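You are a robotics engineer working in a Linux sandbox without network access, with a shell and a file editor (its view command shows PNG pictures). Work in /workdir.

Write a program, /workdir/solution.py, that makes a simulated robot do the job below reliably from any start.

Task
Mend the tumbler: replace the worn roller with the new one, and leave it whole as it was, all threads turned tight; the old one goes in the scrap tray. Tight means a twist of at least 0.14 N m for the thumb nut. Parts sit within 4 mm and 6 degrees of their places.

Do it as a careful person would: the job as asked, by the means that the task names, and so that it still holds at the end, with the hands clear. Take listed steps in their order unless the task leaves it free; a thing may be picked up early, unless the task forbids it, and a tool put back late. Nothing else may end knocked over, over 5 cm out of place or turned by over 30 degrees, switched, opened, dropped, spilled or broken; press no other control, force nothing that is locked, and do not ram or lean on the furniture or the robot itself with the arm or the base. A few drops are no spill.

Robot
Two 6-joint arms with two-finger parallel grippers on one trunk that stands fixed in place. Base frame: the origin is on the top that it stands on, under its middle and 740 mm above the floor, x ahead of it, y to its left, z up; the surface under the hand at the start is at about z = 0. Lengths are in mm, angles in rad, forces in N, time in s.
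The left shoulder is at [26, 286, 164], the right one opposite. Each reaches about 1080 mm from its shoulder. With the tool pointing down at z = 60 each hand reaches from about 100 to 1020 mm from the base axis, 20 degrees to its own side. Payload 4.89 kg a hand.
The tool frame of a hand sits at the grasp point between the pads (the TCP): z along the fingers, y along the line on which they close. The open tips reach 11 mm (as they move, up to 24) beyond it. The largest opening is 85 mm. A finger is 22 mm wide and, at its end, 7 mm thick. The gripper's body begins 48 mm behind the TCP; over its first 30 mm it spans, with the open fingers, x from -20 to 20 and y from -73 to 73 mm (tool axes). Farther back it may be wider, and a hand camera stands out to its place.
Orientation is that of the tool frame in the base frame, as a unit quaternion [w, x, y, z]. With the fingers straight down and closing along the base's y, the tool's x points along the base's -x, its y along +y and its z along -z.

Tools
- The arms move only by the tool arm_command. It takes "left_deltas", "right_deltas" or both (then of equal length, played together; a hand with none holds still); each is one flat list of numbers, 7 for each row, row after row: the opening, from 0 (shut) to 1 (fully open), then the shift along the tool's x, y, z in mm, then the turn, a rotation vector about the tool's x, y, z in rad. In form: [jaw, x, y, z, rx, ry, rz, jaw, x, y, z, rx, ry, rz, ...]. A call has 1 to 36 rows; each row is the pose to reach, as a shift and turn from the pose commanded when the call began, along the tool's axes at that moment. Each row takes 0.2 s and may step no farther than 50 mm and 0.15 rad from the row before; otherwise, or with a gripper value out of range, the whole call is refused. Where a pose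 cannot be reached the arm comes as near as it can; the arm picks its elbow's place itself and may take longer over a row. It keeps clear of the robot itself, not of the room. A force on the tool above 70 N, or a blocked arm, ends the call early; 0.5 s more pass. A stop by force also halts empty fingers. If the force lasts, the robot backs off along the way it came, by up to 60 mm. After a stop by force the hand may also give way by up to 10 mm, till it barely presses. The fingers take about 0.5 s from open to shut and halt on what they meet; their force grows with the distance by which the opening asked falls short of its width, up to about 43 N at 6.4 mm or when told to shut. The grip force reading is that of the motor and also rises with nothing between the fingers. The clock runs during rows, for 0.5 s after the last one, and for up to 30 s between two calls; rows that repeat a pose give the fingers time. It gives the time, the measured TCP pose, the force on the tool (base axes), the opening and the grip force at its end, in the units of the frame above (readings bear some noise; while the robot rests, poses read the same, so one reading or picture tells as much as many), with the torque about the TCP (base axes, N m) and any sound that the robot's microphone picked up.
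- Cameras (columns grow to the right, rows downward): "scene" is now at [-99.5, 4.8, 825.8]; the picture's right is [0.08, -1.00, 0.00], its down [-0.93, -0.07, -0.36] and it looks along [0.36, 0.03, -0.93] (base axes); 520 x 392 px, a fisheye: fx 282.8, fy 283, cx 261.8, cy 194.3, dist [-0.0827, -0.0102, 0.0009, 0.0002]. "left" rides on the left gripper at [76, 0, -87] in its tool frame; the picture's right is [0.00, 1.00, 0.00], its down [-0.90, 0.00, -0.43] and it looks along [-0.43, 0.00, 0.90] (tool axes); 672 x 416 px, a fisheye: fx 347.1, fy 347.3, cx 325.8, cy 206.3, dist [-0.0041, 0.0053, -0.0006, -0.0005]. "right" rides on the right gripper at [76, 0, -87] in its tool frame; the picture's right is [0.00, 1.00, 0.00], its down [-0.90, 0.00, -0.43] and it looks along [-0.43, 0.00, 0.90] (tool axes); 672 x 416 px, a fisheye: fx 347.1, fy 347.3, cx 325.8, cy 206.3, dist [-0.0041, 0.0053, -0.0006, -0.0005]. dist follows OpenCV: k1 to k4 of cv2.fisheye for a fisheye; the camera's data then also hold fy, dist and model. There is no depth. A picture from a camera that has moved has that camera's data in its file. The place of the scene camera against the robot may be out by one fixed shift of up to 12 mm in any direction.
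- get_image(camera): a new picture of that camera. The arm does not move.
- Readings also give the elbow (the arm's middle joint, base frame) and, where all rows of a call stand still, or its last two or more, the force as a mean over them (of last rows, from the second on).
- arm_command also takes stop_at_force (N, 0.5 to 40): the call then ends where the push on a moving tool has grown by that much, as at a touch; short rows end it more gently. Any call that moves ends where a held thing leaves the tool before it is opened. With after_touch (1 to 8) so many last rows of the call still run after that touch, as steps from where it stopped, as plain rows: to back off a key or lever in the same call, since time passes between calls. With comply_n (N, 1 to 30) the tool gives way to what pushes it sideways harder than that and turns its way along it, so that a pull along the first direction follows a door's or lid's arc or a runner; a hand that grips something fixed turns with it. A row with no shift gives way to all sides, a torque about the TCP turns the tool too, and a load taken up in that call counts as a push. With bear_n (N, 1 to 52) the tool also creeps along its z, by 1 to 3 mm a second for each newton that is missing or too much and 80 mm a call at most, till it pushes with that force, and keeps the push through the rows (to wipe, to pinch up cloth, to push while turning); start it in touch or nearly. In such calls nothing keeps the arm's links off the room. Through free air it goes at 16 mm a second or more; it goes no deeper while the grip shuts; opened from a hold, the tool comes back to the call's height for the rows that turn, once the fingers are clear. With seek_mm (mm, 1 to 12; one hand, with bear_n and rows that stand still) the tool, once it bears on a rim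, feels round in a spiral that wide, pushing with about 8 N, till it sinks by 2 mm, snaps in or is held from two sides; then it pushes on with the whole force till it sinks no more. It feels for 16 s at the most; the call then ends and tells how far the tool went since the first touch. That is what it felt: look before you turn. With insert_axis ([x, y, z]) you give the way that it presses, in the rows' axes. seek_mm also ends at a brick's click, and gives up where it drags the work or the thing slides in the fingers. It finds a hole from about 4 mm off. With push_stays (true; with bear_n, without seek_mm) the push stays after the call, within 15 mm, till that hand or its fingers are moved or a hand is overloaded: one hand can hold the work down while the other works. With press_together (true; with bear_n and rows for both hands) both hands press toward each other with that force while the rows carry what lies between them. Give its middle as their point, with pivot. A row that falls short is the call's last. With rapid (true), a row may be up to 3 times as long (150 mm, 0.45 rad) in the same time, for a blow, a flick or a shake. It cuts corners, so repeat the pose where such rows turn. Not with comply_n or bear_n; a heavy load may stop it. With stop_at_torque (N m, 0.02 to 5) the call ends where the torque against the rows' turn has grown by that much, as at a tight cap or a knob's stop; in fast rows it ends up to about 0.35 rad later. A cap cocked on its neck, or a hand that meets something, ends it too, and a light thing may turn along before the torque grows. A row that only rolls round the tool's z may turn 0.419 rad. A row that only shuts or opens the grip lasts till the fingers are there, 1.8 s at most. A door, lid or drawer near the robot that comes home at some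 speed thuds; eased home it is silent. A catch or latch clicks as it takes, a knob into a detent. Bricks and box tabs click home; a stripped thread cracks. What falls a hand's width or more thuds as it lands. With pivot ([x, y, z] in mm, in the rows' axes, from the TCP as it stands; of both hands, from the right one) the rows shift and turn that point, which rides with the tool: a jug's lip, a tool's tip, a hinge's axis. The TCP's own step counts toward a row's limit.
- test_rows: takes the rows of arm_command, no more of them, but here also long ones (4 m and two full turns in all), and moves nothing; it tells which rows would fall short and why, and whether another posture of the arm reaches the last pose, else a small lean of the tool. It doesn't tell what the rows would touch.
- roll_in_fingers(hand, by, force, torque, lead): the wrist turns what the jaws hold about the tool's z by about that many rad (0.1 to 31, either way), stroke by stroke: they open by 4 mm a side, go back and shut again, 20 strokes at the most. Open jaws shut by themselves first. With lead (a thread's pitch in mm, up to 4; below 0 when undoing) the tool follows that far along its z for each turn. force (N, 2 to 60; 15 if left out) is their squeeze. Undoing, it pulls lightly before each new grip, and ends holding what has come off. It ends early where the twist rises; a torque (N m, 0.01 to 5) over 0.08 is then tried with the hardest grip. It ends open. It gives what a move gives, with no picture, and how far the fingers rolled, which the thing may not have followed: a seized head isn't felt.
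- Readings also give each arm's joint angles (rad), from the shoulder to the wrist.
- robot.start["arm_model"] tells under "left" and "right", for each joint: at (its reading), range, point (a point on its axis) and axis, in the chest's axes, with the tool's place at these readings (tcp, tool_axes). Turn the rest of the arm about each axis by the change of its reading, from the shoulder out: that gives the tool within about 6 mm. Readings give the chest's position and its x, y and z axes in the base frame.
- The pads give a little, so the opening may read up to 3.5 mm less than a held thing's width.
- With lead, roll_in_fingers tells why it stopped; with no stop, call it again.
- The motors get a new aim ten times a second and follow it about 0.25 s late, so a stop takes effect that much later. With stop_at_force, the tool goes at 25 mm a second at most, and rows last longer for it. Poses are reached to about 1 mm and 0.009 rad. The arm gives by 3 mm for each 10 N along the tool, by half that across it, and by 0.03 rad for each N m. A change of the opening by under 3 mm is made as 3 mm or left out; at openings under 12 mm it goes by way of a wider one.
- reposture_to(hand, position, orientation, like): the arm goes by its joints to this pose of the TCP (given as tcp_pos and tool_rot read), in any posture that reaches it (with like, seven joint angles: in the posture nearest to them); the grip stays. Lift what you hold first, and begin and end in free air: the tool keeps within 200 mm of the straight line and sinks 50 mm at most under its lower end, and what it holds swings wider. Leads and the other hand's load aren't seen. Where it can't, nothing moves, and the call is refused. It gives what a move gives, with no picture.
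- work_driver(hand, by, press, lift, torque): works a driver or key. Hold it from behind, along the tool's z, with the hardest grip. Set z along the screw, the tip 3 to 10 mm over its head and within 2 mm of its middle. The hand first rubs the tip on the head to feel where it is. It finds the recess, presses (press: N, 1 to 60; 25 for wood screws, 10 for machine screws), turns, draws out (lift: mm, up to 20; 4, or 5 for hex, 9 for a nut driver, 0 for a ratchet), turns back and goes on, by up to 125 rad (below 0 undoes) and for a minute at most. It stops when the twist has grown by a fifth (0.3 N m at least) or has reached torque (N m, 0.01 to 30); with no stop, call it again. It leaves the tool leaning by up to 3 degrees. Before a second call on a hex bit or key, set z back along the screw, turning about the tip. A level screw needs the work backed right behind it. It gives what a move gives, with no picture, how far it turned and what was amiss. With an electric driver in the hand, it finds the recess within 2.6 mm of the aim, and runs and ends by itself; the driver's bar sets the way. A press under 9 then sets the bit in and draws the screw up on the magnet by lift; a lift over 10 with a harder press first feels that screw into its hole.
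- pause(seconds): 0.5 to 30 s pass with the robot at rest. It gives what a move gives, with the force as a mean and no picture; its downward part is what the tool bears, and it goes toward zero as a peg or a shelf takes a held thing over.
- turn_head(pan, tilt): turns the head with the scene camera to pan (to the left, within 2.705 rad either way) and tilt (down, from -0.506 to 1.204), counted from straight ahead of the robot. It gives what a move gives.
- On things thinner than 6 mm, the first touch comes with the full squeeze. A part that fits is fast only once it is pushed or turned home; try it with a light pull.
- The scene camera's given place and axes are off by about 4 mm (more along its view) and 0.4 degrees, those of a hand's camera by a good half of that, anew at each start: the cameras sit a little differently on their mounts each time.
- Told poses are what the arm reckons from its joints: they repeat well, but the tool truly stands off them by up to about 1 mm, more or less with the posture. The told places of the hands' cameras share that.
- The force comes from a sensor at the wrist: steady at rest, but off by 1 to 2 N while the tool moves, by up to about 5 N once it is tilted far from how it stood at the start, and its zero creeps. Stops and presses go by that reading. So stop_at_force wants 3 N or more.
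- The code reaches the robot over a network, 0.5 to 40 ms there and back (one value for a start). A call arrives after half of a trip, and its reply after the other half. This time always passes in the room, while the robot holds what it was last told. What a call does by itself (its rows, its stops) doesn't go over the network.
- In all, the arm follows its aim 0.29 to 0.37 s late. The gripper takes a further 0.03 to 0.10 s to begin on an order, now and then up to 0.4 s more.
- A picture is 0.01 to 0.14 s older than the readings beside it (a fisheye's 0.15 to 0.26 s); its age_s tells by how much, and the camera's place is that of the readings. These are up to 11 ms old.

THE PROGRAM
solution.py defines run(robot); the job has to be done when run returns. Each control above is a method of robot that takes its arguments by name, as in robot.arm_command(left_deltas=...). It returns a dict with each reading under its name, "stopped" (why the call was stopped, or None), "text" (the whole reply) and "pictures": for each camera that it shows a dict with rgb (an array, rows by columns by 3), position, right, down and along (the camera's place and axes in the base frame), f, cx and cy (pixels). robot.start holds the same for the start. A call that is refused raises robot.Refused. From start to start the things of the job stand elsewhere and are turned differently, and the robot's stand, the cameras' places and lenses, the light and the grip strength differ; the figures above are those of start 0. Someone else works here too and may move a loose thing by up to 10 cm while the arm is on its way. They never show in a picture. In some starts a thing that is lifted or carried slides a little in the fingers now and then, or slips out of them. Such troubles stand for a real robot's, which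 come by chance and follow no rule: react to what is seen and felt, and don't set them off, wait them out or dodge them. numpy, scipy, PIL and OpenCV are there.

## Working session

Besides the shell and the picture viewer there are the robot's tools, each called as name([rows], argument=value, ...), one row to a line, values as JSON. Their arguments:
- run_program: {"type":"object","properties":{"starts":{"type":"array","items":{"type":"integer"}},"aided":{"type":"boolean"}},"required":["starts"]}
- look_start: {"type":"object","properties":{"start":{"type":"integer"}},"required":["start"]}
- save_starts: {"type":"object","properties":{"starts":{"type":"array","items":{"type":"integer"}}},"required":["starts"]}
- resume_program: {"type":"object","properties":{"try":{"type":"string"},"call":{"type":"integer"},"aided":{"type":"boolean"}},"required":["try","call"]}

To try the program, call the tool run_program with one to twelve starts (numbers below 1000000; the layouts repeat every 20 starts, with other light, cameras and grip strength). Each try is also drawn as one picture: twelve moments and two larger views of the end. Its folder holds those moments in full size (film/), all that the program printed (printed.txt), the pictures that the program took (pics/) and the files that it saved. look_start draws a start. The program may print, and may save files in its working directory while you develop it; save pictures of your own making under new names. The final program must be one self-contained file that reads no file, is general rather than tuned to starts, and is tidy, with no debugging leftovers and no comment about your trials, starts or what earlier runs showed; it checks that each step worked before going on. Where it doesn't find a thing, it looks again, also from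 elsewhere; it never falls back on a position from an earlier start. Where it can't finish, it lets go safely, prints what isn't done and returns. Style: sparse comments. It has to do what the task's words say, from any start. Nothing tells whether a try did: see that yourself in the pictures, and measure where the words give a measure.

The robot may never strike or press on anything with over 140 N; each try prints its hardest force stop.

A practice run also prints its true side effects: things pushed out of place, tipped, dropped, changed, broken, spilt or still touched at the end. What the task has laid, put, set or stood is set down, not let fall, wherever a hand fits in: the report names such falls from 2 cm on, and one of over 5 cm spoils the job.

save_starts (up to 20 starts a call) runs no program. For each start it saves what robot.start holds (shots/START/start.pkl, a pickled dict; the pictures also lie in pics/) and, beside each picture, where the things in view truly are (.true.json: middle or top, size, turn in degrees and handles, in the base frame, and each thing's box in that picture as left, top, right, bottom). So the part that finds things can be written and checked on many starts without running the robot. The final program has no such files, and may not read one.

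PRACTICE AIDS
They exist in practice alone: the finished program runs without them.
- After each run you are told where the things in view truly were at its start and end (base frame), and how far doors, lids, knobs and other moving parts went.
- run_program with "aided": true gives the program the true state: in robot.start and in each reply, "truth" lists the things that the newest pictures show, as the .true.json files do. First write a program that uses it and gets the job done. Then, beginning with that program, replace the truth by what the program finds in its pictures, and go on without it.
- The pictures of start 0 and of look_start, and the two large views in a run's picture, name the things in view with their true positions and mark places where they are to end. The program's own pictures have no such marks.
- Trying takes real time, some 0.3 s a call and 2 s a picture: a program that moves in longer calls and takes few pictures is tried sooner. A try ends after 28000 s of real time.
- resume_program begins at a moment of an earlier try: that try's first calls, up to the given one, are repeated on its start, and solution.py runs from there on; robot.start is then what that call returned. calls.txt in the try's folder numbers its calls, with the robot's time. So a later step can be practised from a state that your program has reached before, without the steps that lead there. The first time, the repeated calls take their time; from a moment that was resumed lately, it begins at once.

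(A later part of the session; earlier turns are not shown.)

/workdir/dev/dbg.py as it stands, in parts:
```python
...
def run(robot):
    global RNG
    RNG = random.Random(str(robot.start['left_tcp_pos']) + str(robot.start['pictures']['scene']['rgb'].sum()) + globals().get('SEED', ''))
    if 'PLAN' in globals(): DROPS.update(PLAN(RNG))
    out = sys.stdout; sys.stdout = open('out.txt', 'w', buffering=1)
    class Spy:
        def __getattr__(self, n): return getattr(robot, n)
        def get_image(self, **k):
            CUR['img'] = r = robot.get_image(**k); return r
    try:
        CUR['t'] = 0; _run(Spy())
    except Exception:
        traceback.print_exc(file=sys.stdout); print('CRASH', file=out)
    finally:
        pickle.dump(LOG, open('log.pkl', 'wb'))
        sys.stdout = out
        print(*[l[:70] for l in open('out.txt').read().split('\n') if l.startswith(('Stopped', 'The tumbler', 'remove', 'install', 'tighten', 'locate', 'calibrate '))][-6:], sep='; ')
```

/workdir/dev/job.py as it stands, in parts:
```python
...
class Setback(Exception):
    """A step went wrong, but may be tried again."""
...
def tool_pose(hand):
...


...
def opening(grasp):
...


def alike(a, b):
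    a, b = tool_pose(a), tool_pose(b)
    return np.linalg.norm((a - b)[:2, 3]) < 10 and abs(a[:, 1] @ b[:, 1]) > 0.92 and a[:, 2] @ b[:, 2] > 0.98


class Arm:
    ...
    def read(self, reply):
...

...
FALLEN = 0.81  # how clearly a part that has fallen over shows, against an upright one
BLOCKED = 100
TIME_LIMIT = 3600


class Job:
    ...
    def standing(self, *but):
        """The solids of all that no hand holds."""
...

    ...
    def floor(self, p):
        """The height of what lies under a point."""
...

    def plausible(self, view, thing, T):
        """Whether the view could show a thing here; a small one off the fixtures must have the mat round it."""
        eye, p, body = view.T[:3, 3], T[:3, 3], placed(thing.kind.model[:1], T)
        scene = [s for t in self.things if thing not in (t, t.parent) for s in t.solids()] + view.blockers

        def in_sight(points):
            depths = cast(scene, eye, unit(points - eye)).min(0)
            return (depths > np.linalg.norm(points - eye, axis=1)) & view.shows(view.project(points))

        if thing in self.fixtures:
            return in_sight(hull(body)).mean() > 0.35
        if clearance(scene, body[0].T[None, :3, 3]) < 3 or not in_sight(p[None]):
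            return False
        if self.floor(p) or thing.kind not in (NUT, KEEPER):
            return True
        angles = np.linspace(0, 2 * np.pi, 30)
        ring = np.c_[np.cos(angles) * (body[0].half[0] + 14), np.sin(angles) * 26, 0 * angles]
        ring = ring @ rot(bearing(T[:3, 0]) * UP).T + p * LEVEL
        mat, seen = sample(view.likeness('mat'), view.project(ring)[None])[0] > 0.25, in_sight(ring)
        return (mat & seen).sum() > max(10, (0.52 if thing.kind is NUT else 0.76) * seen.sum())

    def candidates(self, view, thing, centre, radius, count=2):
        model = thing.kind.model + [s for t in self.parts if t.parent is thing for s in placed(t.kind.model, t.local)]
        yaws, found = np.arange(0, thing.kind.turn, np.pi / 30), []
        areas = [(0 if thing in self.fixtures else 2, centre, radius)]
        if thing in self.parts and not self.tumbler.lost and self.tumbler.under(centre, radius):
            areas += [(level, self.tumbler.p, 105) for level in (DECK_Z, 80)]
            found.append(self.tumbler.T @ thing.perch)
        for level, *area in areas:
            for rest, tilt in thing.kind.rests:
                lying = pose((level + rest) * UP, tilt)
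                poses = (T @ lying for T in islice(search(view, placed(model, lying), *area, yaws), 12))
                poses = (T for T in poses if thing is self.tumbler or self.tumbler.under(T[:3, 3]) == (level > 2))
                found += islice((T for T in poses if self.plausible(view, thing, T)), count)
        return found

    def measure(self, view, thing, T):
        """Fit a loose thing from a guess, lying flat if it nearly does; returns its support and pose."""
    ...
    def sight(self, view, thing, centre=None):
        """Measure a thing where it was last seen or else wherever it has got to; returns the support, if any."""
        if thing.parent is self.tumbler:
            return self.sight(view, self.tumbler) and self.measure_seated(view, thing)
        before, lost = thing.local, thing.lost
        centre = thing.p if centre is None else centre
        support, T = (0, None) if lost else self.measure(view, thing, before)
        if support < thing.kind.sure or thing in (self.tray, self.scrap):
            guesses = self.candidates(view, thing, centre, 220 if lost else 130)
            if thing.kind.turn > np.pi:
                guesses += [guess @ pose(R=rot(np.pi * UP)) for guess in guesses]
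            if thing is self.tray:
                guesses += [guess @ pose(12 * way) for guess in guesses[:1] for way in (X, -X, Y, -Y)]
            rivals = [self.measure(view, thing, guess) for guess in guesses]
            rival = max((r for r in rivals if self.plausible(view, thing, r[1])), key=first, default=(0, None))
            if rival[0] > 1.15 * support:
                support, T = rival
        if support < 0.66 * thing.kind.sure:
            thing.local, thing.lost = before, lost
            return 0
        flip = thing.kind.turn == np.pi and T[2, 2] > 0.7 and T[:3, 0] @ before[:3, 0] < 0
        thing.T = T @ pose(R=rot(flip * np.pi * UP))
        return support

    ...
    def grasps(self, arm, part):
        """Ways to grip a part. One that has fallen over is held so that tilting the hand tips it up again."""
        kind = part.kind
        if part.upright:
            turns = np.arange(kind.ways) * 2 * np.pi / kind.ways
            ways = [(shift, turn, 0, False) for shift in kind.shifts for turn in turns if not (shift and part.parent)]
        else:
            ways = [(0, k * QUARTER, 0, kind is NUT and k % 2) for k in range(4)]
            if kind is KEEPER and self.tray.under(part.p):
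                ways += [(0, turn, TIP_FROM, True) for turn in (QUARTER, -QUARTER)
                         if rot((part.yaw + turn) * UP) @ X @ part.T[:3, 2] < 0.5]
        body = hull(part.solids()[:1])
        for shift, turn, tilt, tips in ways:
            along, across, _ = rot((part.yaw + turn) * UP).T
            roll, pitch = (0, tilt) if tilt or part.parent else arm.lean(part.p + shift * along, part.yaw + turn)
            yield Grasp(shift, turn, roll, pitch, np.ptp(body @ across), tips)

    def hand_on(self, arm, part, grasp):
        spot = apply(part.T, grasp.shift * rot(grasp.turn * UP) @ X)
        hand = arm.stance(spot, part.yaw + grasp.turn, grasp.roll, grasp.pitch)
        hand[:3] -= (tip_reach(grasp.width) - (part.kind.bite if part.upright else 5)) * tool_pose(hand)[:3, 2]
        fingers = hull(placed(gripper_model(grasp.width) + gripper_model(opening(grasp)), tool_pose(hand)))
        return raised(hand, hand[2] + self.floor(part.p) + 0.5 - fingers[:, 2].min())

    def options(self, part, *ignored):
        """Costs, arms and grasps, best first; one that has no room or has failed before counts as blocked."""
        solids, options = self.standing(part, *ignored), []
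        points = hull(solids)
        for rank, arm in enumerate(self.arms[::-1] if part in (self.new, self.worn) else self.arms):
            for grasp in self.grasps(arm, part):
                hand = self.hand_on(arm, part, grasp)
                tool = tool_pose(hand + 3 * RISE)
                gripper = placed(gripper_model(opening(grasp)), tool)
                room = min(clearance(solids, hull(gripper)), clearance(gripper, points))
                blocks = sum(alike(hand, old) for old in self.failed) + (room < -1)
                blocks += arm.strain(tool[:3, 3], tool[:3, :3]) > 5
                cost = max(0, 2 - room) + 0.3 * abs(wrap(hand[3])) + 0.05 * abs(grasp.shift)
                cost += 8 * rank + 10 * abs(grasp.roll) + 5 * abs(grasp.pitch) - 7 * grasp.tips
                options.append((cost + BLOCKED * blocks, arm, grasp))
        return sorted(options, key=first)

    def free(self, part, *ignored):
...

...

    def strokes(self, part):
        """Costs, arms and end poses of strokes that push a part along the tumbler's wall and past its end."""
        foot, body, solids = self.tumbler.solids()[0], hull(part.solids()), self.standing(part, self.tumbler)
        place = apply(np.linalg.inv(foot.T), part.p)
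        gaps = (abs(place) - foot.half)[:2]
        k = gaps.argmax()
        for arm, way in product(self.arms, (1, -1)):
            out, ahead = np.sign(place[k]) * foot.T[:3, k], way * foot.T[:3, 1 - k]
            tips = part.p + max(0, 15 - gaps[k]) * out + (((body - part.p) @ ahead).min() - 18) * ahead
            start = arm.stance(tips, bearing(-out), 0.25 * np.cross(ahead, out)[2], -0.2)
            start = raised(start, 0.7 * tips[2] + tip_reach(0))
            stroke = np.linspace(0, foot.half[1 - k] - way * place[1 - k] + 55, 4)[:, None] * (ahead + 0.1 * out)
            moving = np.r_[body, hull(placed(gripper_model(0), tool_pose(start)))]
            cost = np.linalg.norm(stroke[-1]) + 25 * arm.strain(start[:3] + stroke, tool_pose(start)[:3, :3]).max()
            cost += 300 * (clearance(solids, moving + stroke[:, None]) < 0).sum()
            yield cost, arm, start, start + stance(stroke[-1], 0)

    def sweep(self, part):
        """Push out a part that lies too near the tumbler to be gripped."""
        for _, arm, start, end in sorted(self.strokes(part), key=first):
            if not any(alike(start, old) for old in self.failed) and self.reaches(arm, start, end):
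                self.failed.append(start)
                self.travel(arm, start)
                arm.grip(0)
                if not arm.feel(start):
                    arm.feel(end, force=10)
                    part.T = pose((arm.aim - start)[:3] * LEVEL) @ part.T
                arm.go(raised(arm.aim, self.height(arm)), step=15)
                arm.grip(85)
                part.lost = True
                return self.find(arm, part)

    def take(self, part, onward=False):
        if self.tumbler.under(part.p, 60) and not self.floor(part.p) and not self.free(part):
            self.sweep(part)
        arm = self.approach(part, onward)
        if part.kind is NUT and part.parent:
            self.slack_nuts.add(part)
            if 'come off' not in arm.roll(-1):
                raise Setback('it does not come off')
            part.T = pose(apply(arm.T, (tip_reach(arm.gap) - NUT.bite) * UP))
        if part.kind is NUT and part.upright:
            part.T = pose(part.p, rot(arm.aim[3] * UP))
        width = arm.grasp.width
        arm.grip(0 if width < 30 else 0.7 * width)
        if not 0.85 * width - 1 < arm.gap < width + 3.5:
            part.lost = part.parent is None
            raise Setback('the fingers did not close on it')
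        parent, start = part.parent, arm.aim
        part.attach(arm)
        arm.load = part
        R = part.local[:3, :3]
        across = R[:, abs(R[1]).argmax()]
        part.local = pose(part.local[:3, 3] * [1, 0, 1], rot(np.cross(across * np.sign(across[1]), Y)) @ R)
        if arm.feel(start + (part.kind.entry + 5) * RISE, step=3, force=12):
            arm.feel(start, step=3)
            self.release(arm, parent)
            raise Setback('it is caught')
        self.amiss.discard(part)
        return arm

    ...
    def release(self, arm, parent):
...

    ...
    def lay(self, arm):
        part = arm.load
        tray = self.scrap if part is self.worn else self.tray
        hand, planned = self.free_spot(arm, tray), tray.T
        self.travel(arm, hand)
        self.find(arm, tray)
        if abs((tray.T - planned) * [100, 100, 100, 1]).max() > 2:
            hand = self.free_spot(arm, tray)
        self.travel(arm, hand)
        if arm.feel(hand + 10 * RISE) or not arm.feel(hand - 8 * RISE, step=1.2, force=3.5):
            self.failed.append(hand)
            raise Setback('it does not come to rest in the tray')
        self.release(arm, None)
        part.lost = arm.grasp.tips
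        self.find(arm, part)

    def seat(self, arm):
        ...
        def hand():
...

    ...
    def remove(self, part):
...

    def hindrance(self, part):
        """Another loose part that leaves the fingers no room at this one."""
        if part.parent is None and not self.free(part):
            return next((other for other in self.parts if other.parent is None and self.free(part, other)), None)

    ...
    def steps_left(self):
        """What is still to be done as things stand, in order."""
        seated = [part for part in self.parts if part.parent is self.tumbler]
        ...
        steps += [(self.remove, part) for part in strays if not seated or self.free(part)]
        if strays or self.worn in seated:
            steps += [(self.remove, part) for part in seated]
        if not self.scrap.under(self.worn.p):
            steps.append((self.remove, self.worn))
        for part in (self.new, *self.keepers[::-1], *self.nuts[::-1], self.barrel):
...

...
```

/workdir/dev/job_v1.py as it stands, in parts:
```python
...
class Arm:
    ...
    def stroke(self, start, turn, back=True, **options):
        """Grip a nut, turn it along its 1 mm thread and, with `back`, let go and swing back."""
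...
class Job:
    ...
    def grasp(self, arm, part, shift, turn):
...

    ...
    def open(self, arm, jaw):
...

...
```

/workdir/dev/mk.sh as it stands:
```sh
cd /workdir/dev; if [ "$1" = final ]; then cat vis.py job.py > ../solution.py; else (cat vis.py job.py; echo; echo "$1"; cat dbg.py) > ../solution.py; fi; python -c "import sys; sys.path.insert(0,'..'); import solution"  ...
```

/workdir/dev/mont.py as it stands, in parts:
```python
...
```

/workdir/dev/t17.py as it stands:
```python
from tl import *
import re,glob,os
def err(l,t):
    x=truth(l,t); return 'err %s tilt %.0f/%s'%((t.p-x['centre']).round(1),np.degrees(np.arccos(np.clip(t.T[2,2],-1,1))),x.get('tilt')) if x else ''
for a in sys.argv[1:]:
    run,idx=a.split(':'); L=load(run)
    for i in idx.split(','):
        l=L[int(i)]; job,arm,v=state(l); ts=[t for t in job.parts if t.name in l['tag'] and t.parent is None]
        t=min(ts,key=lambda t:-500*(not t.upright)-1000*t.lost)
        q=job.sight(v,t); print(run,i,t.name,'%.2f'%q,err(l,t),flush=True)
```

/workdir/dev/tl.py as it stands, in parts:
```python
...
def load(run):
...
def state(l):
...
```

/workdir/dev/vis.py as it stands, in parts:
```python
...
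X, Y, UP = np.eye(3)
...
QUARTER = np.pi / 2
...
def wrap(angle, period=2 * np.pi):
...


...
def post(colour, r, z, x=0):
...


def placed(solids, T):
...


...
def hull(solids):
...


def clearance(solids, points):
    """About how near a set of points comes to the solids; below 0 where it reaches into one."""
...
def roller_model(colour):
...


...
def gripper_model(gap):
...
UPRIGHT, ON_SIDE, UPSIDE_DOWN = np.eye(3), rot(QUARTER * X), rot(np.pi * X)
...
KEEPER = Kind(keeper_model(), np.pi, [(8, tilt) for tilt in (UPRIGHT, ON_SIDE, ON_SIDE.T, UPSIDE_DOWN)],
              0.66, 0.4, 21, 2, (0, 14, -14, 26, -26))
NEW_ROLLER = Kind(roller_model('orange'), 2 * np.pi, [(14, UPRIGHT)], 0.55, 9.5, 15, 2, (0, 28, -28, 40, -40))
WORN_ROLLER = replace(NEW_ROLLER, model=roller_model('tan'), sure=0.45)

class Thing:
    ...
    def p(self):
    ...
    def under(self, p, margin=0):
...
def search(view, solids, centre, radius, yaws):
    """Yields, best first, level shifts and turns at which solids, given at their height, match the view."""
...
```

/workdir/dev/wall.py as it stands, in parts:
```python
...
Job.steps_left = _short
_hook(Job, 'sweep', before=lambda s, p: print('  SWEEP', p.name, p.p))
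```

View /tmp/m.png

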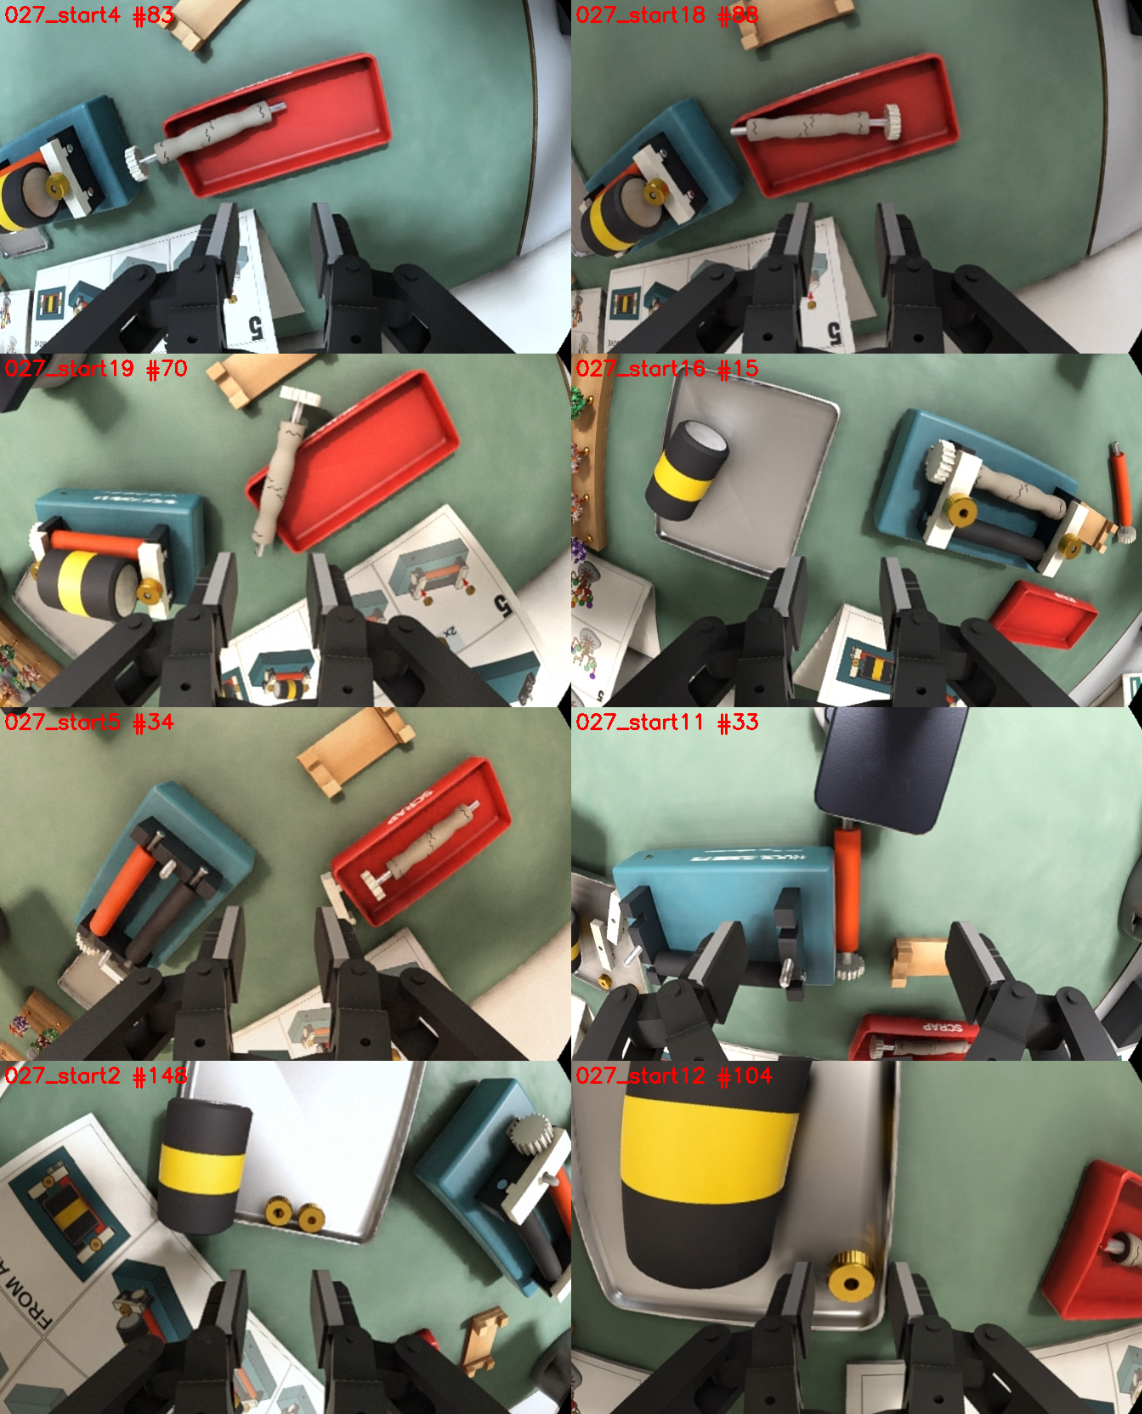

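```bash
cd /workdir/dev; python - <<'E'
j=open('job.py').read(); v=open('vis.py').read()
def rep(s,a,b):
    assert s.count(a)==1,(s.count(a),a); return s.replace(a,b)
v=rep(v,"model=roller_model('tan'), sure=0.45)","model=roller_model('tan'), rests=[(14, UPRIGHT), (32, UPRIGHT)], sure=0.45)")
# seat as the first guess for a lost part
j=rep(j,"            found.append(self.tumbler.T @ thing.perch)\n","")
j=rep(j,"""        support, T = (0, None) if lost else self.measure(view, thing, before)
""","""        support, T = (0, None) if lost else self.measure(view, thing, before)
        if lost and thing in self.parts:
            support, T = self.measure(view, thing, self.tumbler.T @ thing.perch)
            support *= self.plausible(view, thing, T)
""")
# closed fingers need room too
j=rep(j,"""                gripper = placed(gripper_model(opening(grasp)), tool)
""","""                gripper = placed(closing(grasp), tool)
""")
j=rep(j,"hull(placed(gripper_model(grasp.width) + gripper_model(opening(grasp)), tool_pose(hand)))","hull(placed(closing(grasp), tool_pose(hand)))")
j=rep(j,"def alike(a, b):",'''def closing(grasp):
    """The room that the gripper takes as it shuts."""
    return gripper_model(opening(grasp)) + gripper_model(grasp.width)


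def alike(a, b):''')
# keeper by its ends
j=rep(j,"""        body = hull(part.solids()[:1])
        for shift""","""        if kind is KEEPER and not part.parent:
            ways += [(shift, turn, 0, False) for shift in (6, -6) for turn in (QUARTER, -QUARTER)]
        body = hull(part.solids()[:1])
        for shift""")
j=rep(j,"0.3 * abs(wrap(hand[3])) + 0.05 * abs(grasp.shift)","0.3 * abs(wrap(hand[3])) + abs(grasp.shift) * (grasp.width / 80) ** 2")
# sweep along any fixture
j=rep(j,'''    def strokes(self, part):
        """Costs, arms and end poses of strokes that push a part along the tumbler's wall and past its end."""
        foot, body, solids = self.tumbler.solids()[0], hull(part.solids()), self.standing(part, self.tumbler)
''','''    def strokes(self, part, fixture):
        """Costs, arms and end poses of strokes that push a part along a fixture's wall and past its end."""
        foot, body, solids = fixture.solids()[0], hull(part.solids()), self.standing(part, fixture)
''')
j=rep(j,'''    def sweep(self, part):
        """Push out a part that lies too near the tumbler to be gripped."""
        for _, arm, start, end in sorted(self.strokes(part), key=first):''','''    def sweep(self, part, fixture):
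        """Push out a part that lies too near a fixture to be gripped."""
        for _, arm, start, end in sorted(self.strokes(part, fixture), key=first):''')
j=rep(j,"""        if self.tumbler.under(part.p, 60) and not self.floor(part.p) and not self.free(part):
            self.sweep(part)
""","""        nearest = min(self.fixtures, key=lambda fixture: clearance(fixture.solids(), part.p[None] + 30 * UP))
        if nearest.under(part.p, 60) and not self.floor(part.p) and not self.free(part):
            self.sweep(part, nearest)
""")
j=rep(j,"            cost += 300 * (clearance(solids, moving + stroke[:, None]) < 0).sum()","            cost += 300 * (clearance(solids + [TRUNK], moving + stroke[:, None]) < 0).sum()")
j=rep(j,"BLOCKED = 100\n","BLOCKED = 100\nTRUNK = post('black', 85, (0, 800))\n")
# dropped things are set down again
j=rep(j,"""            raise Setback('it is caught')
        self.amiss.discard(part)
""","""            raise Setback('it is caught')
""")
j=rep(j,"""        arm.load = part
        R = part""","""        arm.load = part
        self.amiss.add(part)
        R = part""")
j=rep(j,"""        self.release(arm, None)
        part.lost = arm.grasp.tips
""","""        self.release(arm, None)
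        self.amiss.discard(part)
        part.lost = arm.grasp.tips
""")
j=rep(j,"""        if strays or self.worn in seated:
            steps += [(self.remove, part) for part in seated]
        if not self.scrap.under(self.worn.p):
""","""        steps += [(self.retrieve, part) for part in (self.barrel, self.worn) if part in self.amiss]
        if strays or self.worn in seated:
            steps += [(self.remove, part) for part in seated]
        if not all(self.scrap.under(p) for p in hull(self.worn.solids())):
""")
j=rep(j,"    def hindrance(self, part):",'''    def retrieve(self, part):
        """Set a part that has fallen down properly, if the fingers have room at it."""
        self.amiss.discard(part)
        if self.free(part):
            self.remove(part)

    def hindrance(self, part):''')
open('job.py','w').write(j); open('vis.py','w').write(v)
E
sed -i "s/before=lambda s, p: print('  SWEEP'/before=lambda s, p, f: print('  SWEEP'/" wall.py
cat > t29.py <<'E'
from tl import *
import time
for a in sys.argv[1:]:
    run,i=a.split(':'); L=load(run); l=L[int(i)+1 if int(i)+1<len(L) else int(i)]; job,arm,v=state(l); l=L[int(i)]
    t=min((t for t in job.parts if t.name in l['tag']),key=lambda t:np.linalg.norm((t.p-l['p'])[:2])); t0=time.process_time()
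    print(a,t.name,t.p,*['\n   %.1f %s %s'%(c,a.name,np.array(g)) for c,a,g in job.options(t)[:2]],'%.1fs'%(time.process_time()-t0))
E
python t29.py 027_start4:83 027_start18:88 027_start19:70 027_start5:34 027_start2:148 027_start12:103; python t17.py 027_start16:15 023_start10:16 027_start19:27 027_start4:26 027_start18:26
```

```text
027_start4:83 worn roller [382.92 112.2   20.32] 
   5.1 left [-28.     3.14   0.    -0.    20.     0.  ] 
   5.1 left [28.  0. -0.  0. 20.  0.] 0.3s
027_start18:88 worn roller [386.11 134.23  23.25] 
   2.9 left [40.  0.  0. -0. 20.  0.] 
   3.1 left [-40.     3.14  -0.     0.    20.     0.  ] 0.3s
027_start19:70 worn roller [272.7   92.89  22.99] 
   103.6 left [ 0.    3.14  0.    0.   20.    0.  ] 
   104.0 left [ 0.  0. -0. -0. 20.  0.] 0.3s
027_start5:34 keeper [404.6   52.16   8.  ] 
   106.1 right [ 0.    3.14 -0.    0.   10.26  0.  ] 
   107.0 right [ 0.    0.    0.   -0.   10.26  0.  ] 0.2s
027_start2:148 thumb nut [386.27 -85.09  10.  ] 
   3.0 right [-4.    0.52  0.    0.   20.86  0.  ] 
   3.0 right [ 0.   0.  -0.   0.  20.9  0. ] 0.8s
027_start12:103 thumb nut [ 375.17 -228.46   10.  ] 
   0.7 right [ 4.    3.14 -0.   -0.   20.9   0.  ] 
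   0.7 right [-4.   0.   0.   0.  20.9  0. ] 0.8s
027_start16 15 thumb nut 1.05 err [ 10.6  28.3 -42. ] tilt 90/0
023_start10 16 thumb nut 0.75 err [ 17.9  28.1 -42. ] tilt 90/0
027_start19 27 worn roller 0.63 err [ 3.3 -3.8 -0.8] tilt 0/67
027_start4 26 worn roller 0.48 err [-1.1  5.1 -7.7] tilt 12/15
027_start18 26 worn roller 0.58 err [-1.9 -3.8 -1.8] tilt 3/55
```

```bash
cd /workdir/dev; python - <<'E'
j=open('job.py').read()
def rep(s,a,b):
    assert s.count(a)==1,(s.count(a),a); return s.replace(a,b)
j=rep(j,"""        if clearance(scene, body[0].T[None, :3, 3]) < 3 or not in_sight(p[None]):
""","""        core = hull([body[0]._replace(half=0.4 * body[0].half)])
        if clearance([s for s in scene if s.colour != 'steel'], core) < 0 or not in_sight(p[None])[0]:
""")
open('job.py','w').write(j)
E
python t17.py 027_start16:15 023_start10:16 026_start8:31 015_start13:18;  sh mk.sh "DROP_RATE=0.9; SEED='c'; TIME_LIMIT=2600; PLAN=lambda r: dict.fromkeys(r.sample(['install keeper','install thumb nut','remove keeper','remove thumb nut','install barrel','remove barrel','install new roller','remove worn roller'], 4), 1)"; sed -i "s/\[-6:\], sep='; ')/[-2:], sep='; ')/" dbg.py ../solution.py; cd ../runs; grep -B4 -m1 "install keeper: it slipped" 027_start2/out.txt | cut -c1-160; grep "sight parts tray" 027_start2/out.txt | cut -c1-140 | tail -6
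```

```text
027_start16 15 thumb nut 0.74 err [0.5 0.2 0.9] tilt 3/0
023_start10 16 thumb nut 0.72 err [-0.4 -0.5  0.9] tilt 2/0
026_start8 31 thumb nut 0.81 err [ 0.6 -0.2 -0. ] tilt 0/0
015_start13 18 thumb nut 0.67 err [ 4.2 -4.5  4.5] tilt 90/0
1327 ../solution.py
  844 #46 sight keeper False q [0.19, 0.19, '..', 41, 0.34] [ 268.1 -200.    12. ] err [0.1 1.  0. ] 0 tilt 180/180
  854 #47 sight keeper True q [0.51, 0.5, '..', 43, 0.61] [ 268.9 -200.2   12. ] err [0.9 0.8 0. ] 1 tilt 180/180
  #48 around keeper right [0.22, 0.16] yaw 3.13 [ 0.  -1.6  0.  -0.5 72.3  1. ] err [0.9 0.8 0. ] 1 tilt 180/180
  took [-0.2 -0.  14.2] gap 75.7
install keeper: it slipped out of the fingers
  1293 #80 sight parts tray False q [0.02, 0.12, '..', 7, 0.13] [ 307.5 -241.6   -0.9] err [ -31.5 -180.6  -75.9] -84 tilt 0/51
  1297 #81 sight parts tray True q [0.04, 0.57, '..', 7, 0.57] [ 333.6 -148.5   -1. ] err [ 1.6  2.5 -1. ] 0 tilt 0/0
  1456 #92 sight parts tray True q [0.4, 0.2, '..', 7, 0.4] [ 334.9 -146.7   -0.9] err [ 2.9  4.3 -0.9] -0 tilt 0/0
  1858 #125 sight parts tray True q [0.58, 0.58, '..', 7, 0.58] [ 332.  -150.2   -0.5] err [-0.   0.8 -0.5] 0 tilt 0/0
  1928 #130 sight parts tray True q [0.51, 0.51, '..', 7, 0.51] [ 333.1 -151.3   -0.8] err [ 1.1 -0.3 -0.8] 0 tilt 0/0
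  1992 #135 sight parts tray True q [0.58, 0.14, '..', 7, 0.58] [ 332.  -149.9   -0.7] err [ 0.   1.1 -0.7] 0 tilt 0/0
```

```bash
cd /workdir/runs; python - <<'E'
import re,glob,collections,numpy as np
D=collections.defaultdict(list)
for f in glob.glob('02*/out.txt'):
    w=None
    for l in open(f):
        m=re.search(r'around ([a-z ]+) (left|right) .*yaw \S+ \[([^\]]*)\]',l)
        if m: w=(m[1],round(float(m[3].split()[4]),1))
        m=re.search(r'took .* gap (\S+)',l)
        if m and w: D[(w[0],round(w[1]))].append(float(m[1])-w[1])
for k,d in sorted(D.items()): print(k,len(d),np.round([min(d),np.median(d)],1),np.round(sorted(d)[-3:],1))
E
```

```text
('barrel', 56) 58 [-6.  -5.4] [-4.8 -4.8 -4.3]
('keeper', 10) 11 [0.5 0.5] [0.5 0.6 0.9]
('keeper', 12) 1 [-0.7 -0.7] [-0.7]
('keeper', 16) 136 [-0.5 -0.3] [-0.2 -0.2  0.3]
('keeper', 18) 2 [-2.4 -1.9] [-2.4 -1.4]
('keeper', 72) 30 [-0.3 -0.2] [2.9 2.9 3.4]
('keeper', 73) 1 [-0.7 -0.7] [-0.7]
('new roller', 20) 32 [-0.6 -0.3] [0.2 0.2 0.2]
('thumb nut', 21) 115 [0.2 0.3] [1.2 1.2 1.2]
('worn roller', 20) 37 [-1.  -0.4] [-0.1  0.2  0.2]
```

```bash
cd /workdir/dev; sed -i 's/arm.gap < width + 3.5/arm.gap < width + 2/' job.py; sh mk.sh "DROP_RATE=0.9; SEED='c'; TIME_LIMIT=2600; PLAN=lambda r: dict.fromkeys(r.sample(['install keeper','install thumb nut','remove keeper','remove thumb nut','install barrel','remove barrel','install new roller','remove worn roller'], 4), 1)"; cp job.py job_v5.py; cp vis.py vis_v5.py
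```

```text
1327 ../solution.py
```

run_program(starts=[2,4,5,11,12,16,18,19], aided=true)

```text
start 2: the program ran to its end; ended at 2303 s after 713 calls; force stops 0; side effects: none; picture: runs/028_start2/film.png
truly, at the start (base frame, mm): rock tumbler base middle [190.0, 2.0, 51.0], turned -66.0 degrees; black idle roller middle [208.0, 15.0, 70.0], turned -66.0 degrees; new roller middle [198.0, 231.0, 16.0], turned -44.0 degrees; bearing keeper middle [162.0, 63.0, 83.0], turned -66.0 degrees; bearing keeper middle [213.0, -50.0, 83.0], turned -66.0 degrees; tumbler barrel middle [188.0, 6.0, 101.0], turned -66.0 degrees; thumb nut middle [213.0, -50.0, 97.0], turned -66.0 degrees; worn roller middle [170.0, -7.0, 70.0], turned -66.0 degrees; scrap tray top [351.0, 215.0, 4.0], turned -90.0 degrees; leaflet middle [559.0, -24.0, 133.0], turned -86.0 degrees; scrap tray middle [351.0, 215.0, 14.0], turned -90.0 degrees; label feeder middle [272.0, 665.0, 38.0], turned -90.0 degrees; address label middle [232.0, 665.0, 75.0], turned -90.0 degrees; roller cradle middle [245.0, 196.0, 13.0], turned -105.0 degrees
truly, at the end (base frame, mm): rock tumbler base middle [187.0, 0.0, 51.0], turned -67.0 degrees; black idle roller middle [206.0, 13.0, 70.0], turned -67.0 degrees; new roller middle [166.0, -8.0, 70.0], turned -67.0 degrees; bearing keeper middle [161.0, 62.0, 83.0], turned -67.0 degrees; bearing keeper middle [210.0, -53.0, 83.0], turned 114.0 degrees; tumbler barrel middle [185.0, 6.0, 100.0], turned -67.0 degrees; thumb nut middle [161.0, 61.0, 97.0], turned 80.0 degrees; thumb nut middle [210.0, -53.0, 97.0], turned -164.0 degrees; worn roller middle [352.0, 218.0, 16.0], turned 90.0 degrees; scrap tray top [351.0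, 215.0, 4.0], turned -90.0 degrees; purple amethyst sprig middle [438.0, -440.0, 36.0], turned -90.0 degrees; orange carnelian sprig middle [377.0, -440.0, 36.0], turned -90.0 degrees; red garnet sprig middle [438.0, -500.0, 36.0], turned -90.0 degrees; green aventurine sprig middle [377.0, -500.0, 36.0], turned -90.0 degrees; orange carnelian sprig middle [316.0, -440.0, 36.0], turned -90.0 degrees; yellow citrine sprig middle [316.0, -500.0, 36.0], turned -90.0 degrees
install barrel: injected drop; The tumbler is mended.

start 4: the program ran to its end; ended at 1395 s after 404 calls; force stops 0; side effects: none; picture: runs/028_start4/film.png
truly, at the start (base frame, mm): rock tumbler base middle [359.0, -83.0, 51.0], turned -94.0 degrees; black idle roller middle [381.0, -80.0, 70.0], turned -94.0 degrees; new roller middle [176.0, 83.0, 12.0], turned -5.0 degrees; bearing keeper middle [364.0, -16.0, 83.0], turned -94.0 degrees; bearing keeper middle [355.0, -141.0, 83.0], turned -94.0 degrees; tumbler barrel middle [359.0, -78.0, 101.0], turned -94.0 degrees; thumb nut middle [364.0, -17.0, 97.0], turned -94.0 degrees; thumb nut middle [355.0, -140.0, 97.0], turned -94.0 degrees; worn roller middle [337.0, -82.0, 70.0], turned -94.0 degrees; scrap tray top [401.0, 165.0, 4.0], turned -90.0 degrees; leaflet middle [585.0, -95.0, 133.0], turned -88.0 degrees; scrap tray middle [401.0, 165.0, 14.0], turned -90.0 degrees; purple amethyst sprig middle [488.0, -490.0, 36.0], turned -90.0 degrees; leaflet middle [630.0, -600.0, 133.0], turned -90.0 degrees; orange carnelian sprig middle [427.0, -490.0, 36.0], turned -90.0 degrees; red garnet sprig middle [488.0, -550.0, 36.0], turned -90.0 degrees
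truly, at the end (base frame, mm): rock tumbler base middle [356.0, -84.0, 51.0], turned -95.0 degrees; black idle roller middle [379.0, -80.0, 70.0], turned -95.0 degrees; new roller middle [334.0, -81.0, 70.0], turned -95.0 degrees; bearing keeper middle [362.0, -16.0, 83.0], turned 85.0 degrees; bearing keeper middle [352.0, -141.0, 83.0], turned -94.0 degrees; tumbler barrel middle [357.0, -79.0, 100.0], turned -95.0 degrees; thumb nut middle [362.0, -17.0, 97.0], turned 77.0 degrees; thumb nut middle [352.0, -141.0, 97.0], turned -103.0 degrees; worn roller middle [405.0, 176.0, 16.0], turned 90.0 degrees; scrap tray top [401.0, 167.0, 4.0], turned -90.0 degrees; orange carnelian sprig middle [427.0, -490.0, 36.0], turned -90.0 degrees; orange carnelian sprig middle [366.0, -490.0, 36.0], turned -90.0 degrees; purple amethyst sprig middle [488.0, -490.0, 36.0], turned -90.0 degrees; green aventurine sprig middle [305.0, -490.0, 36.0], turned -90.0 degrees; green aventurine sprig middle [427.0, -550.0, 36.0], turned -90.0 degrees; yellow citrine sprig middle [366.0, -550.0, 36.0], turned -90.0 degrees
install barrel: injected drop; The tumbler is mended.

start 5: the program ran to its end; ended at 1389 s after 398 calls; force stops 0; side effects: none; picture: runs/028_start5/film.png
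truly, at the start (base frame, mm): rock tumbler base middle [264.0, -80.0, 51.0], turned -82.0 degrees; black idle roller middle [286.0, -73.0, 70.0], turned -82.0 degrees; new roller middle [379.0, -80.0, 12.0], turned 95.0 degrees; bearing keeper middle [256.0, -14.0, 83.0], turned -82.0 degrees; bearing keeper middle [272.0, -137.0, 83.0], turned -82.0 degrees; tumbler barrel middle [264.0, -75.0, 101.0], turned -82.0 degrees; thumb nut middle [256.0, -14.0, 97.0], turned -82.0 degrees; thumb nut middle [272.0, -137.0, 97.0], turned -82.0 degrees; worn roller middle [243.0, -83.0, 70.0], turned -82.0 degrees; scrap tray top [401.0, 165.0, 4.0], turned -90.0 degrees; scrap tray middle [401.0, 165.0, 14.0], turned -90.0 degrees; purple amethyst sprig middle [488.0, -490.0, 36.0], turned -90.0 degrees; orange carnelian sprig middle [427.0, -490.0, 36.0], turned -90.0 degrees; leaflet middle [593.0, -108.0, 133.0], turned -87.0 degrees; red garnet sprig middle [488.0, -550.0, 36.0], turned -90.0 degrees; orange carnelian sprig middle [366.0, -490.0, 36.0], turned -90.0 degrees
truly, at the end (base frame, mm): rock tumbler base middle [261.0, -81.0, 51.0], turned -83.0 degrees; black idle roller middle [283.0, -73.0, 70.0], turned -83.0 degrees; new roller middle [239.0, -83.0, 70.0], turned -83.0 degrees; bearing keeper middle [253.0, -14.0, 83.0], turned 97.0 degrees; bearing keeper middle [268.0, -138.0, 83.0], turned -82.0 degrees; tumbler barrel middle [260.0, -75.0, 100.0], turned -83.0 degrees; thumb nut middle [252.0, -15.0, 97.0], turned 157.0 degrees; thumb nut middle [269.0, -138.0, 97.0], turned -106.0 degrees; worn roller middle [402.0, 163.0, 16.0], turned -90.0 degrees; scrap tray top [401.0, 165.0, 4.0], turned -90.0 degrees; orange carnelian sprig middle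 [427.0, -490.0, 36.0], turned -90.0 degrees; orange carnelian sprig middle [366.0, -490.0, 36.0], turned -90.0 degrees; purple amethyst sprig middle [488.0, -490.0, 36.0], turned -90.0 degrees; green aventurine sprig middle [305.0, -490.0, 36.0], turned -90.0 degrees; green aventurine sprig middle [427.0, -550.0, 36.0], turned -90.0 degrees; yellow citrine sprig middle [366.0, -550.0, 36.0], turned -90.0 degrees
install barrel: injected drop; The tumbler is mended.

start 11: the program ran to its end; ended at 1164 s after 379 calls; force stops 0; side effects: none; picture: runs/028_start11/film.png
truly, at the start (base frame, mm): rock tumbler base middle [197.0, -89.0, 51.0], turned -78.0 degrees; black idle roller middle [217.0, -80.0, 70.0], turned -78.0 degrees; new roller middle [161.0, 156.0, 12.0], turned 79.0 degrees; bearing keeper middle [183.0, -23.0, 83.0], turned -78.0 degrees; bearing keeper middle [208.0, -145.0, 83.0], turned -78.0 degrees; tumbler barrel middle [196.0, -84.0, 101.0], turned -78.0 degrees; thumb nut middle [208.0, -145.0, 97.0], turned -78.0 degrees; worn roller middle [175.0, -93.0, 70.0], turned -78.0 degrees; scrap tray top [351.0, 165.0, 4.0], turned -90.0 degrees; leaflet middle [532.0, -54.0, 133.0], turned -86.0 degrees; scrap tray middle [351.0, 165.0, 14.0], turned -90.0 degrees; purple amethyst sprig middle [438.0, -490.0, 36.0], turned -90.0 degrees; orange carnelian sprig middle [377.0, -490.0, 36.0], turned -90.0 degrees; steel parts tray middle [301.0, -295.0, 7.0], turned -90.0 degrees; red garnet sprig middle [438.0, -550.0, 36.0], turned -90.0 degrees; leaflet middle [580.0, -600.0, 133.0], turned -90.0 degrees
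truly, at the end (base frame, mm): rock tumbler base middle [192.0, -91.0, 51.0], turned -76.0 degrees; black idle roller middle [213.0, -83.0, 70.0], turned -76.0 degrees; new roller middle [156.0, 10.0, 12.0], turned 15.0 degrees; bearing keeper middle [313.0, -271.0, 12.0], turned -91.0 degrees; bearing keeper middle [254.0, -258.0, 12.0], turned -175.0 degrees; tumbler barrel middle [351.0, -346.0, 32.0], turned -1.0 degrees; thumb nut middle [373.0, -283.0, 10.0], turned 179.0 degrees; thumb nut middle [375.0, -245.0, 10.0], turned -1.0 degrees; worn roller middle [352.0, 167.0, 16.0], turned 90.0 degrees; scrap tray top [351.0, 165.0, 4.0], turned -90.0 degrees; purple amethyst sprig middle [438.0, -490.0, 36.0], turned -90.0 degrees; orange carnelian sprig middle [377.0, -490.0, 36.0], turned -90.0 degrees; orange carnelian sprig middle [316.0, -490.0, 36.0], turned -90.0 degrees; red garnet sprig middle [438.0, -550.0, 36.0], turned -90.0 degrees; green aventurine sprig middle [377.0, -550.0, 36.0], turned -90.0 degrees; yellow citrine sprig middle [316.0, -550.0, 36.0], turned -90.0 degrees
install new roller: the fingers met something; Stopped: too many tries have failed. Not done: install new roller, ins

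start 12: the program ran to its end; ended at 1524 s after 454 calls; force stops 0; side effects: none; picture: runs/028_start12/film.png
truly, at the start (base frame, mm): rock tumbler base middle [140.0, -16.0, 51.0], turned -78.0 degrees; black idle roller middle [160.0, -7.0, 70.0], turned -78.0 degrees; new roller middle [220.0, 191.0, 16.0], turned -22.0 degrees; bearing keeper middle [126.0, 49.0, 83.0], turned -78.0 degrees; bearing keeper middle [152.0, -72.0, 83.0], turned -78.0 degrees; tumbler barrel middle [139.0, -11.0, 101.0], turned -78.0 degrees; thumb nut middle [152.0, -72.0, 97.0], turned -78.0 degrees; worn roller middle [118.0, -21.0, 70.0], turned -78.0 degrees; scrap tray top [368.0, -14.0, 4.0], turned 82.0 degrees; leaflet middle [542.0, -21.0, 133.0], turned -91.0 degrees; scrap tray middle [368.0, -14.0, 14.0], turned 82.0 degrees; steel parts tray middle [301.0, -295.0, 7.0], turned -90.0 degrees; purple amethyst sprig middle [438.0, -490.0, 36.0], turned -90.0 degrees; orange carnelian sprig middle [377.0, -490.0, 36.0], turned -90.0 degrees
truly, at the end (base frame, mm): rock tumbler base middle [138.0, -17.0, 51.0], turned -78.0 degrees; black idle roller middle [159.0, -7.0, 70.0], turned -78.0 degrees; new roller middle [116.0, -21.0, 70.0], turned -78.0 degrees; bearing keeper middle [125.0, 49.0, 83.0], turned -77.0 degrees; bearing keeper middle [150.0, -73.0, 83.0], turned -78.0 degrees; tumbler barrel middle [137.0, -11.0, 100.0], turned -78.0 degrees; thumb nut middle [150.0, -73.0, 97.0], turned 169.0 degrees; worn roller middle [368.0, -12.0, 16.0], turned 82.0 degrees; scrap tray top [368.0, -14.0, 4.0], turned 82.0 degrees; purple amethyst sprig middle [438.0, -490.0, 36.0], turned -90.0 degrees; orange carnelian sprig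 middle [377.0, -490.0, 36.0], turned -90.0 degrees; orange carnelian sprig middle [316.0, -490.0, 36.0], turned -90.0 degrees; red garnet sprig middle [438.0, -550.0, 36.0], turned -90.0 degrees; green aventurine sprig middle [377.0, -550.0, 36.0], turned -90.0 degrees; yellow citrine sprig middle [316.0, -550.0, 36.0], turned -90.0 degrees; green aventurine sprig middle [255.0, -490.0, 36.0], turned -90.0 degrees
install keeper: injected drop; The tumbler is mended.

start 16: the program ran to its end; ended at 1440 s after 399 calls; force stops 0; side effects: none; picture: runs/028_start16/film.png
truly, at the start (base frame, mm): rock tumbler base middle [279.0, -58.0, 51.0], turned -86.0 degrees; black idle roller middle [301.0, -52.0, 70.0], turned -86.0 degrees; new roller middle [188.0, 163.0, 12.0], turned 52.0 degrees; bearing keeper middle [274.0, 9.0, 83.0], turned -85.0 degrees; bearing keeper middle [284.0, -116.0, 83.0], turned -86.0 degrees; tumbler barrel middle [279.0, -53.0, 101.0], turned -86.0 degrees; thumb nut middle [274.0, 8.0, 97.0], turned -86.0 degrees; thumb nut middle [284.0, -115.0, 97.0], turned -86.0 degrees; worn roller middle [258.0, -60.0, 70.0], turned -86.0 degrees; scrap tray top [401.0, 165.0, 4.0], turned -90.0 degrees; steel parts tray middle [351.0, -295.0, 7.0], turned -90.0 degrees; leaflet middle [585.0, 58.0, 133.0], turned -98.0 degrees; purple amethyst sprig middle [488.0, -490.0, 36.0], turned -90.0 degrees; orange carnelian sprig middle [427.0, -490.0, 36.0], turned -90.0 degrees; orange carnelian sprig middle [366.0, -490.0, 36.0], turned -90.0 degrees; red garnet sprig middle [488.0, -550.0, 36.0], turned -90.0 degrees
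truly, at the end (base frame, mm): rock tumbler base middle [276.0, -60.0, 51.0], turned -86.0 degrees; black idle roller middle [298.0, -53.0, 70.0], turned -86.0 degrees; new roller middle [254.0, -60.0, 70.0], turned -86.0 degrees; bearing keeper middle [272.0, 8.0, 83.0], turned -87.0 degrees; bearing keeper middle [281.0, -117.0, 83.0], turned -86.0 degrees; tumbler barrel middle [276.0, -53.0, 100.0], turned -86.0 degrees; thumb nut middle [272.0, 7.0, 97.0], turned 72.0 degrees; thumb nut middle [280.0, -116.0, 97.0], turned 78.0 degrees; worn roller middle [401.0, 167.0, 16.0], turned 90.0 degrees; scrap tray top [401.0, 165.0, 4.0], turned -90.0 degrees; orange carnelian sprig middle [427.0, -490.0, 36.0], turned -90.0 degrees; orange carnelian sprig middle [366.0, -490.0, 36.0], turned -90.0 degrees; purple amethyst sprig middle [488.0, -490.0, 36.0], turned -90.0 degrees; green aventurine sprig middle [305.0, -490.0, 36.0], turned -90.0 degrees; green aventurine sprig middle [427.0, -550.0, 36.0], turned -90.0 degrees; yellow citrine sprig middle [366.0, -550.0, 36.0], turned -90.0 degrees
install barrel: injected drop; The tumbler is mended.

start 18: the program ran to its end; ended at 1776 s after 526 calls; force stops 0; side effects: none; picture: runs/028_start18/film.png
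truly, at the start (base frame, mm): rock tumbler base middle [389.0, -57.0, 51.0], turned -82.0 degrees; black idle roller middle [410.0, -49.0, 70.0], turned -82.0 degrees; new roller middle [211.0, 156.0, 12.0], turned 69.0 degrees; bearing keeper middle [379.0, 10.0, 83.0], turned -82.0 degrees; bearing keeper middle [397.0, -114.0, 83.0], turned -82.0 degrees; tumbler barrel middle [388.0, -52.0, 101.0], turned -82.0 degrees; thumb nut middle [379.0, 9.0, 97.0], turned -82.0 degrees; thumb nut middle [397.0, -113.0, 97.0], turned -82.0 degrees; worn roller middle [367.0, -60.0, 70.0], turned -82.0 degrees; scrap tray top [401.0, 165.0, 4.0], turned -90.0 degrees; leaflet middle [593.0, -93.0, 133.0], turned -90.0 degrees; steel parts tray middle [351.0, -295.0, 7.0], turned -90.0 degrees; purple amethyst sprig middle [488.0, -490.0, 36.0], turned -90.0 degrees; orange carnelian sprig middle [427.0, -490.0, 36.0], turned -90.0 degrees; orange carnelian sprig middle [366.0, -490.0, 36.0], turned -90.0 degrees; scrap tray middle [401.0, 165.0, 14.0], turned -90.0 degrees
truly, at the end (base frame, mm): rock tumbler base middle [385.0, -58.0, 51.0], turned -83.0 degrees; black idle roller middle [407.0, -51.0, 70.0], turned -83.0 degrees; new roller middle [363.0, -61.0, 70.0], turned -83.0 degrees; bearing keeper middle [377.0, 9.0, 83.0], turned 97.0 degrees; bearing keeper middle [393.0, -115.0, 83.0], turned -83.0 degrees; tumbler barrel middle [385.0, -52.0, 100.0], turned -83.0 degrees; thumb nut middle [377.0, 8.0, 97.0], turned 73.0 degrees; thumb nut middle [393.0, -115.0, 97.0], turned 47.0 degrees; worn roller middle [401.0, 164.0, 16.0], turned -90.0 degrees; scrap tray top [401.0, 165.0, 4.0], turned -90.0 degrees; orange carnelian sprig middle [427.0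, -490.0, 36.0], turned -90.0 degrees; orange carnelian sprig middle [366.0, -490.0, 36.0], turned -90.0 degrees; purple amethyst sprig middle [488.0, -490.0, 36.0], turned -90.0 degrees; green aventurine sprig middle [305.0, -490.0, 36.0], turned -90.0 degrees; green aventurine sprig middle [427.0, -550.0, 36.0], turned -90.0 degrees; yellow citrine sprig middle [366.0, -550.0, 36.0], turned -90.0 degrees
install thumb nut: it does not come to rest in the tray; The tumbler is mended.

start 19: the program ran to its end; ended at 1409 s after 393 calls; force stops 0; side effects: none; picture: runs/028_start19/film.png
truly, at the start (base frame, mm): rock tumbler base middle [225.0, -81.0, 51.0], turned -131.0 degrees; black idle roller middle [245.0, -92.0, 70.0], turned -131.0 degrees; new roller middle [116.0, 141.0, 12.0], turned -109.0 degrees; bearing keeper middle [269.0, -30.0, 83.0], turned -131.0 degrees; bearing keeper middle [188.0, -125.0, 83.0], turned -131.0 degrees; tumbler barrel middle [229.0, -78.0, 101.0], turned -131.0 degrees; thumb nut middle [269.0, -30.0, 97.0], turned -131.0 degrees; thumb nut middle [188.0, -125.0, 97.0], turned -131.0 degrees; worn roller middle [209.0, -67.0, 70.0], turned -131.0 degrees; scrap tray top [301.0, 165.0, 4.0], turned -90.0 degrees; leaflet middle [509.0, 24.0, 133.0], turned -88.0 degrees; purple amethyst sprig middle [388.0, -490.0, 36.0], turned -90.0 degrees; orange carnelian sprig middle [327.0, -490.0, 36.0], turned -90.0 degrees; steel parts tray middle [251.0, -295.0, 7.0], turned -90.0 degrees; red garnet sprig middle [388.0, -550.0, 36.0], turned -90.0 degrees; leaflet middle [530.0, -600.0, 133.0], turned -90.0 degrees
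truly, at the end (base frame, mm): rock tumbler base middle [224.0, -82.0, 51.0], turned -131.0 degrees; black idle roller middle [245.0, -93.0, 70.0], turned -131.0 degrees; new roller middle [208.0, -67.0, 70.0], turned -131.0 degrees; bearing keeper middle [268.0, -31.0, 83.0], turned -130.0 degrees; bearing keeper middle [187.0, -126.0, 83.0], turned -130.0 degrees; tumbler barrel middle [230.0, -76.0, 100.0], turned -131.0 degrees; thumb nut middle [268.0, -31.0, 97.0], turned -70.0 degrees; thumb nut middle [187.0, -125.0, 97.0], turned 87.0 degrees; worn roller middle [301.0, 169.0, 16.0], turned 90.0 degrees; scrap tray top [301.0, 166.0, 4.0], turned -90.0 degrees; purple amethyst sprig middle [388.0, -490.0, 36.0], turned -90.0 degrees; orange carnelian sprig middle [327.0, -490.0, 36.0], turned -90.0 degrees; red garnet sprig middle [388.0, -550.0, 36.0], turned -90.0 degrees; green aventurine sprig middle [327.0, -550.0, 36.0], turned -90.0 degrees; orange carnelian sprig middle [266.0, -490.0, 36.0], turned -90.0 degrees; leaflet middle [530.0, -600.0, 133.0], turned -90.0 degrees
install keeper: injected drop; The tumbler is mended.
```

```bash
cd /workdir/dev; sh mk.sh final; cp ../solution.py final_029.py; python -m pyflakes ../solution.py 2>&1 | head; grep -n "truth\|open(\|pickle\|INJECT" ../solution.py; grep -n "#" ../solution.py | grep -v "# ---" | cut -c1-130 | wc -l
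```

```text
1238 ../solution.py
python3.13: No module named pyflakes
16
```

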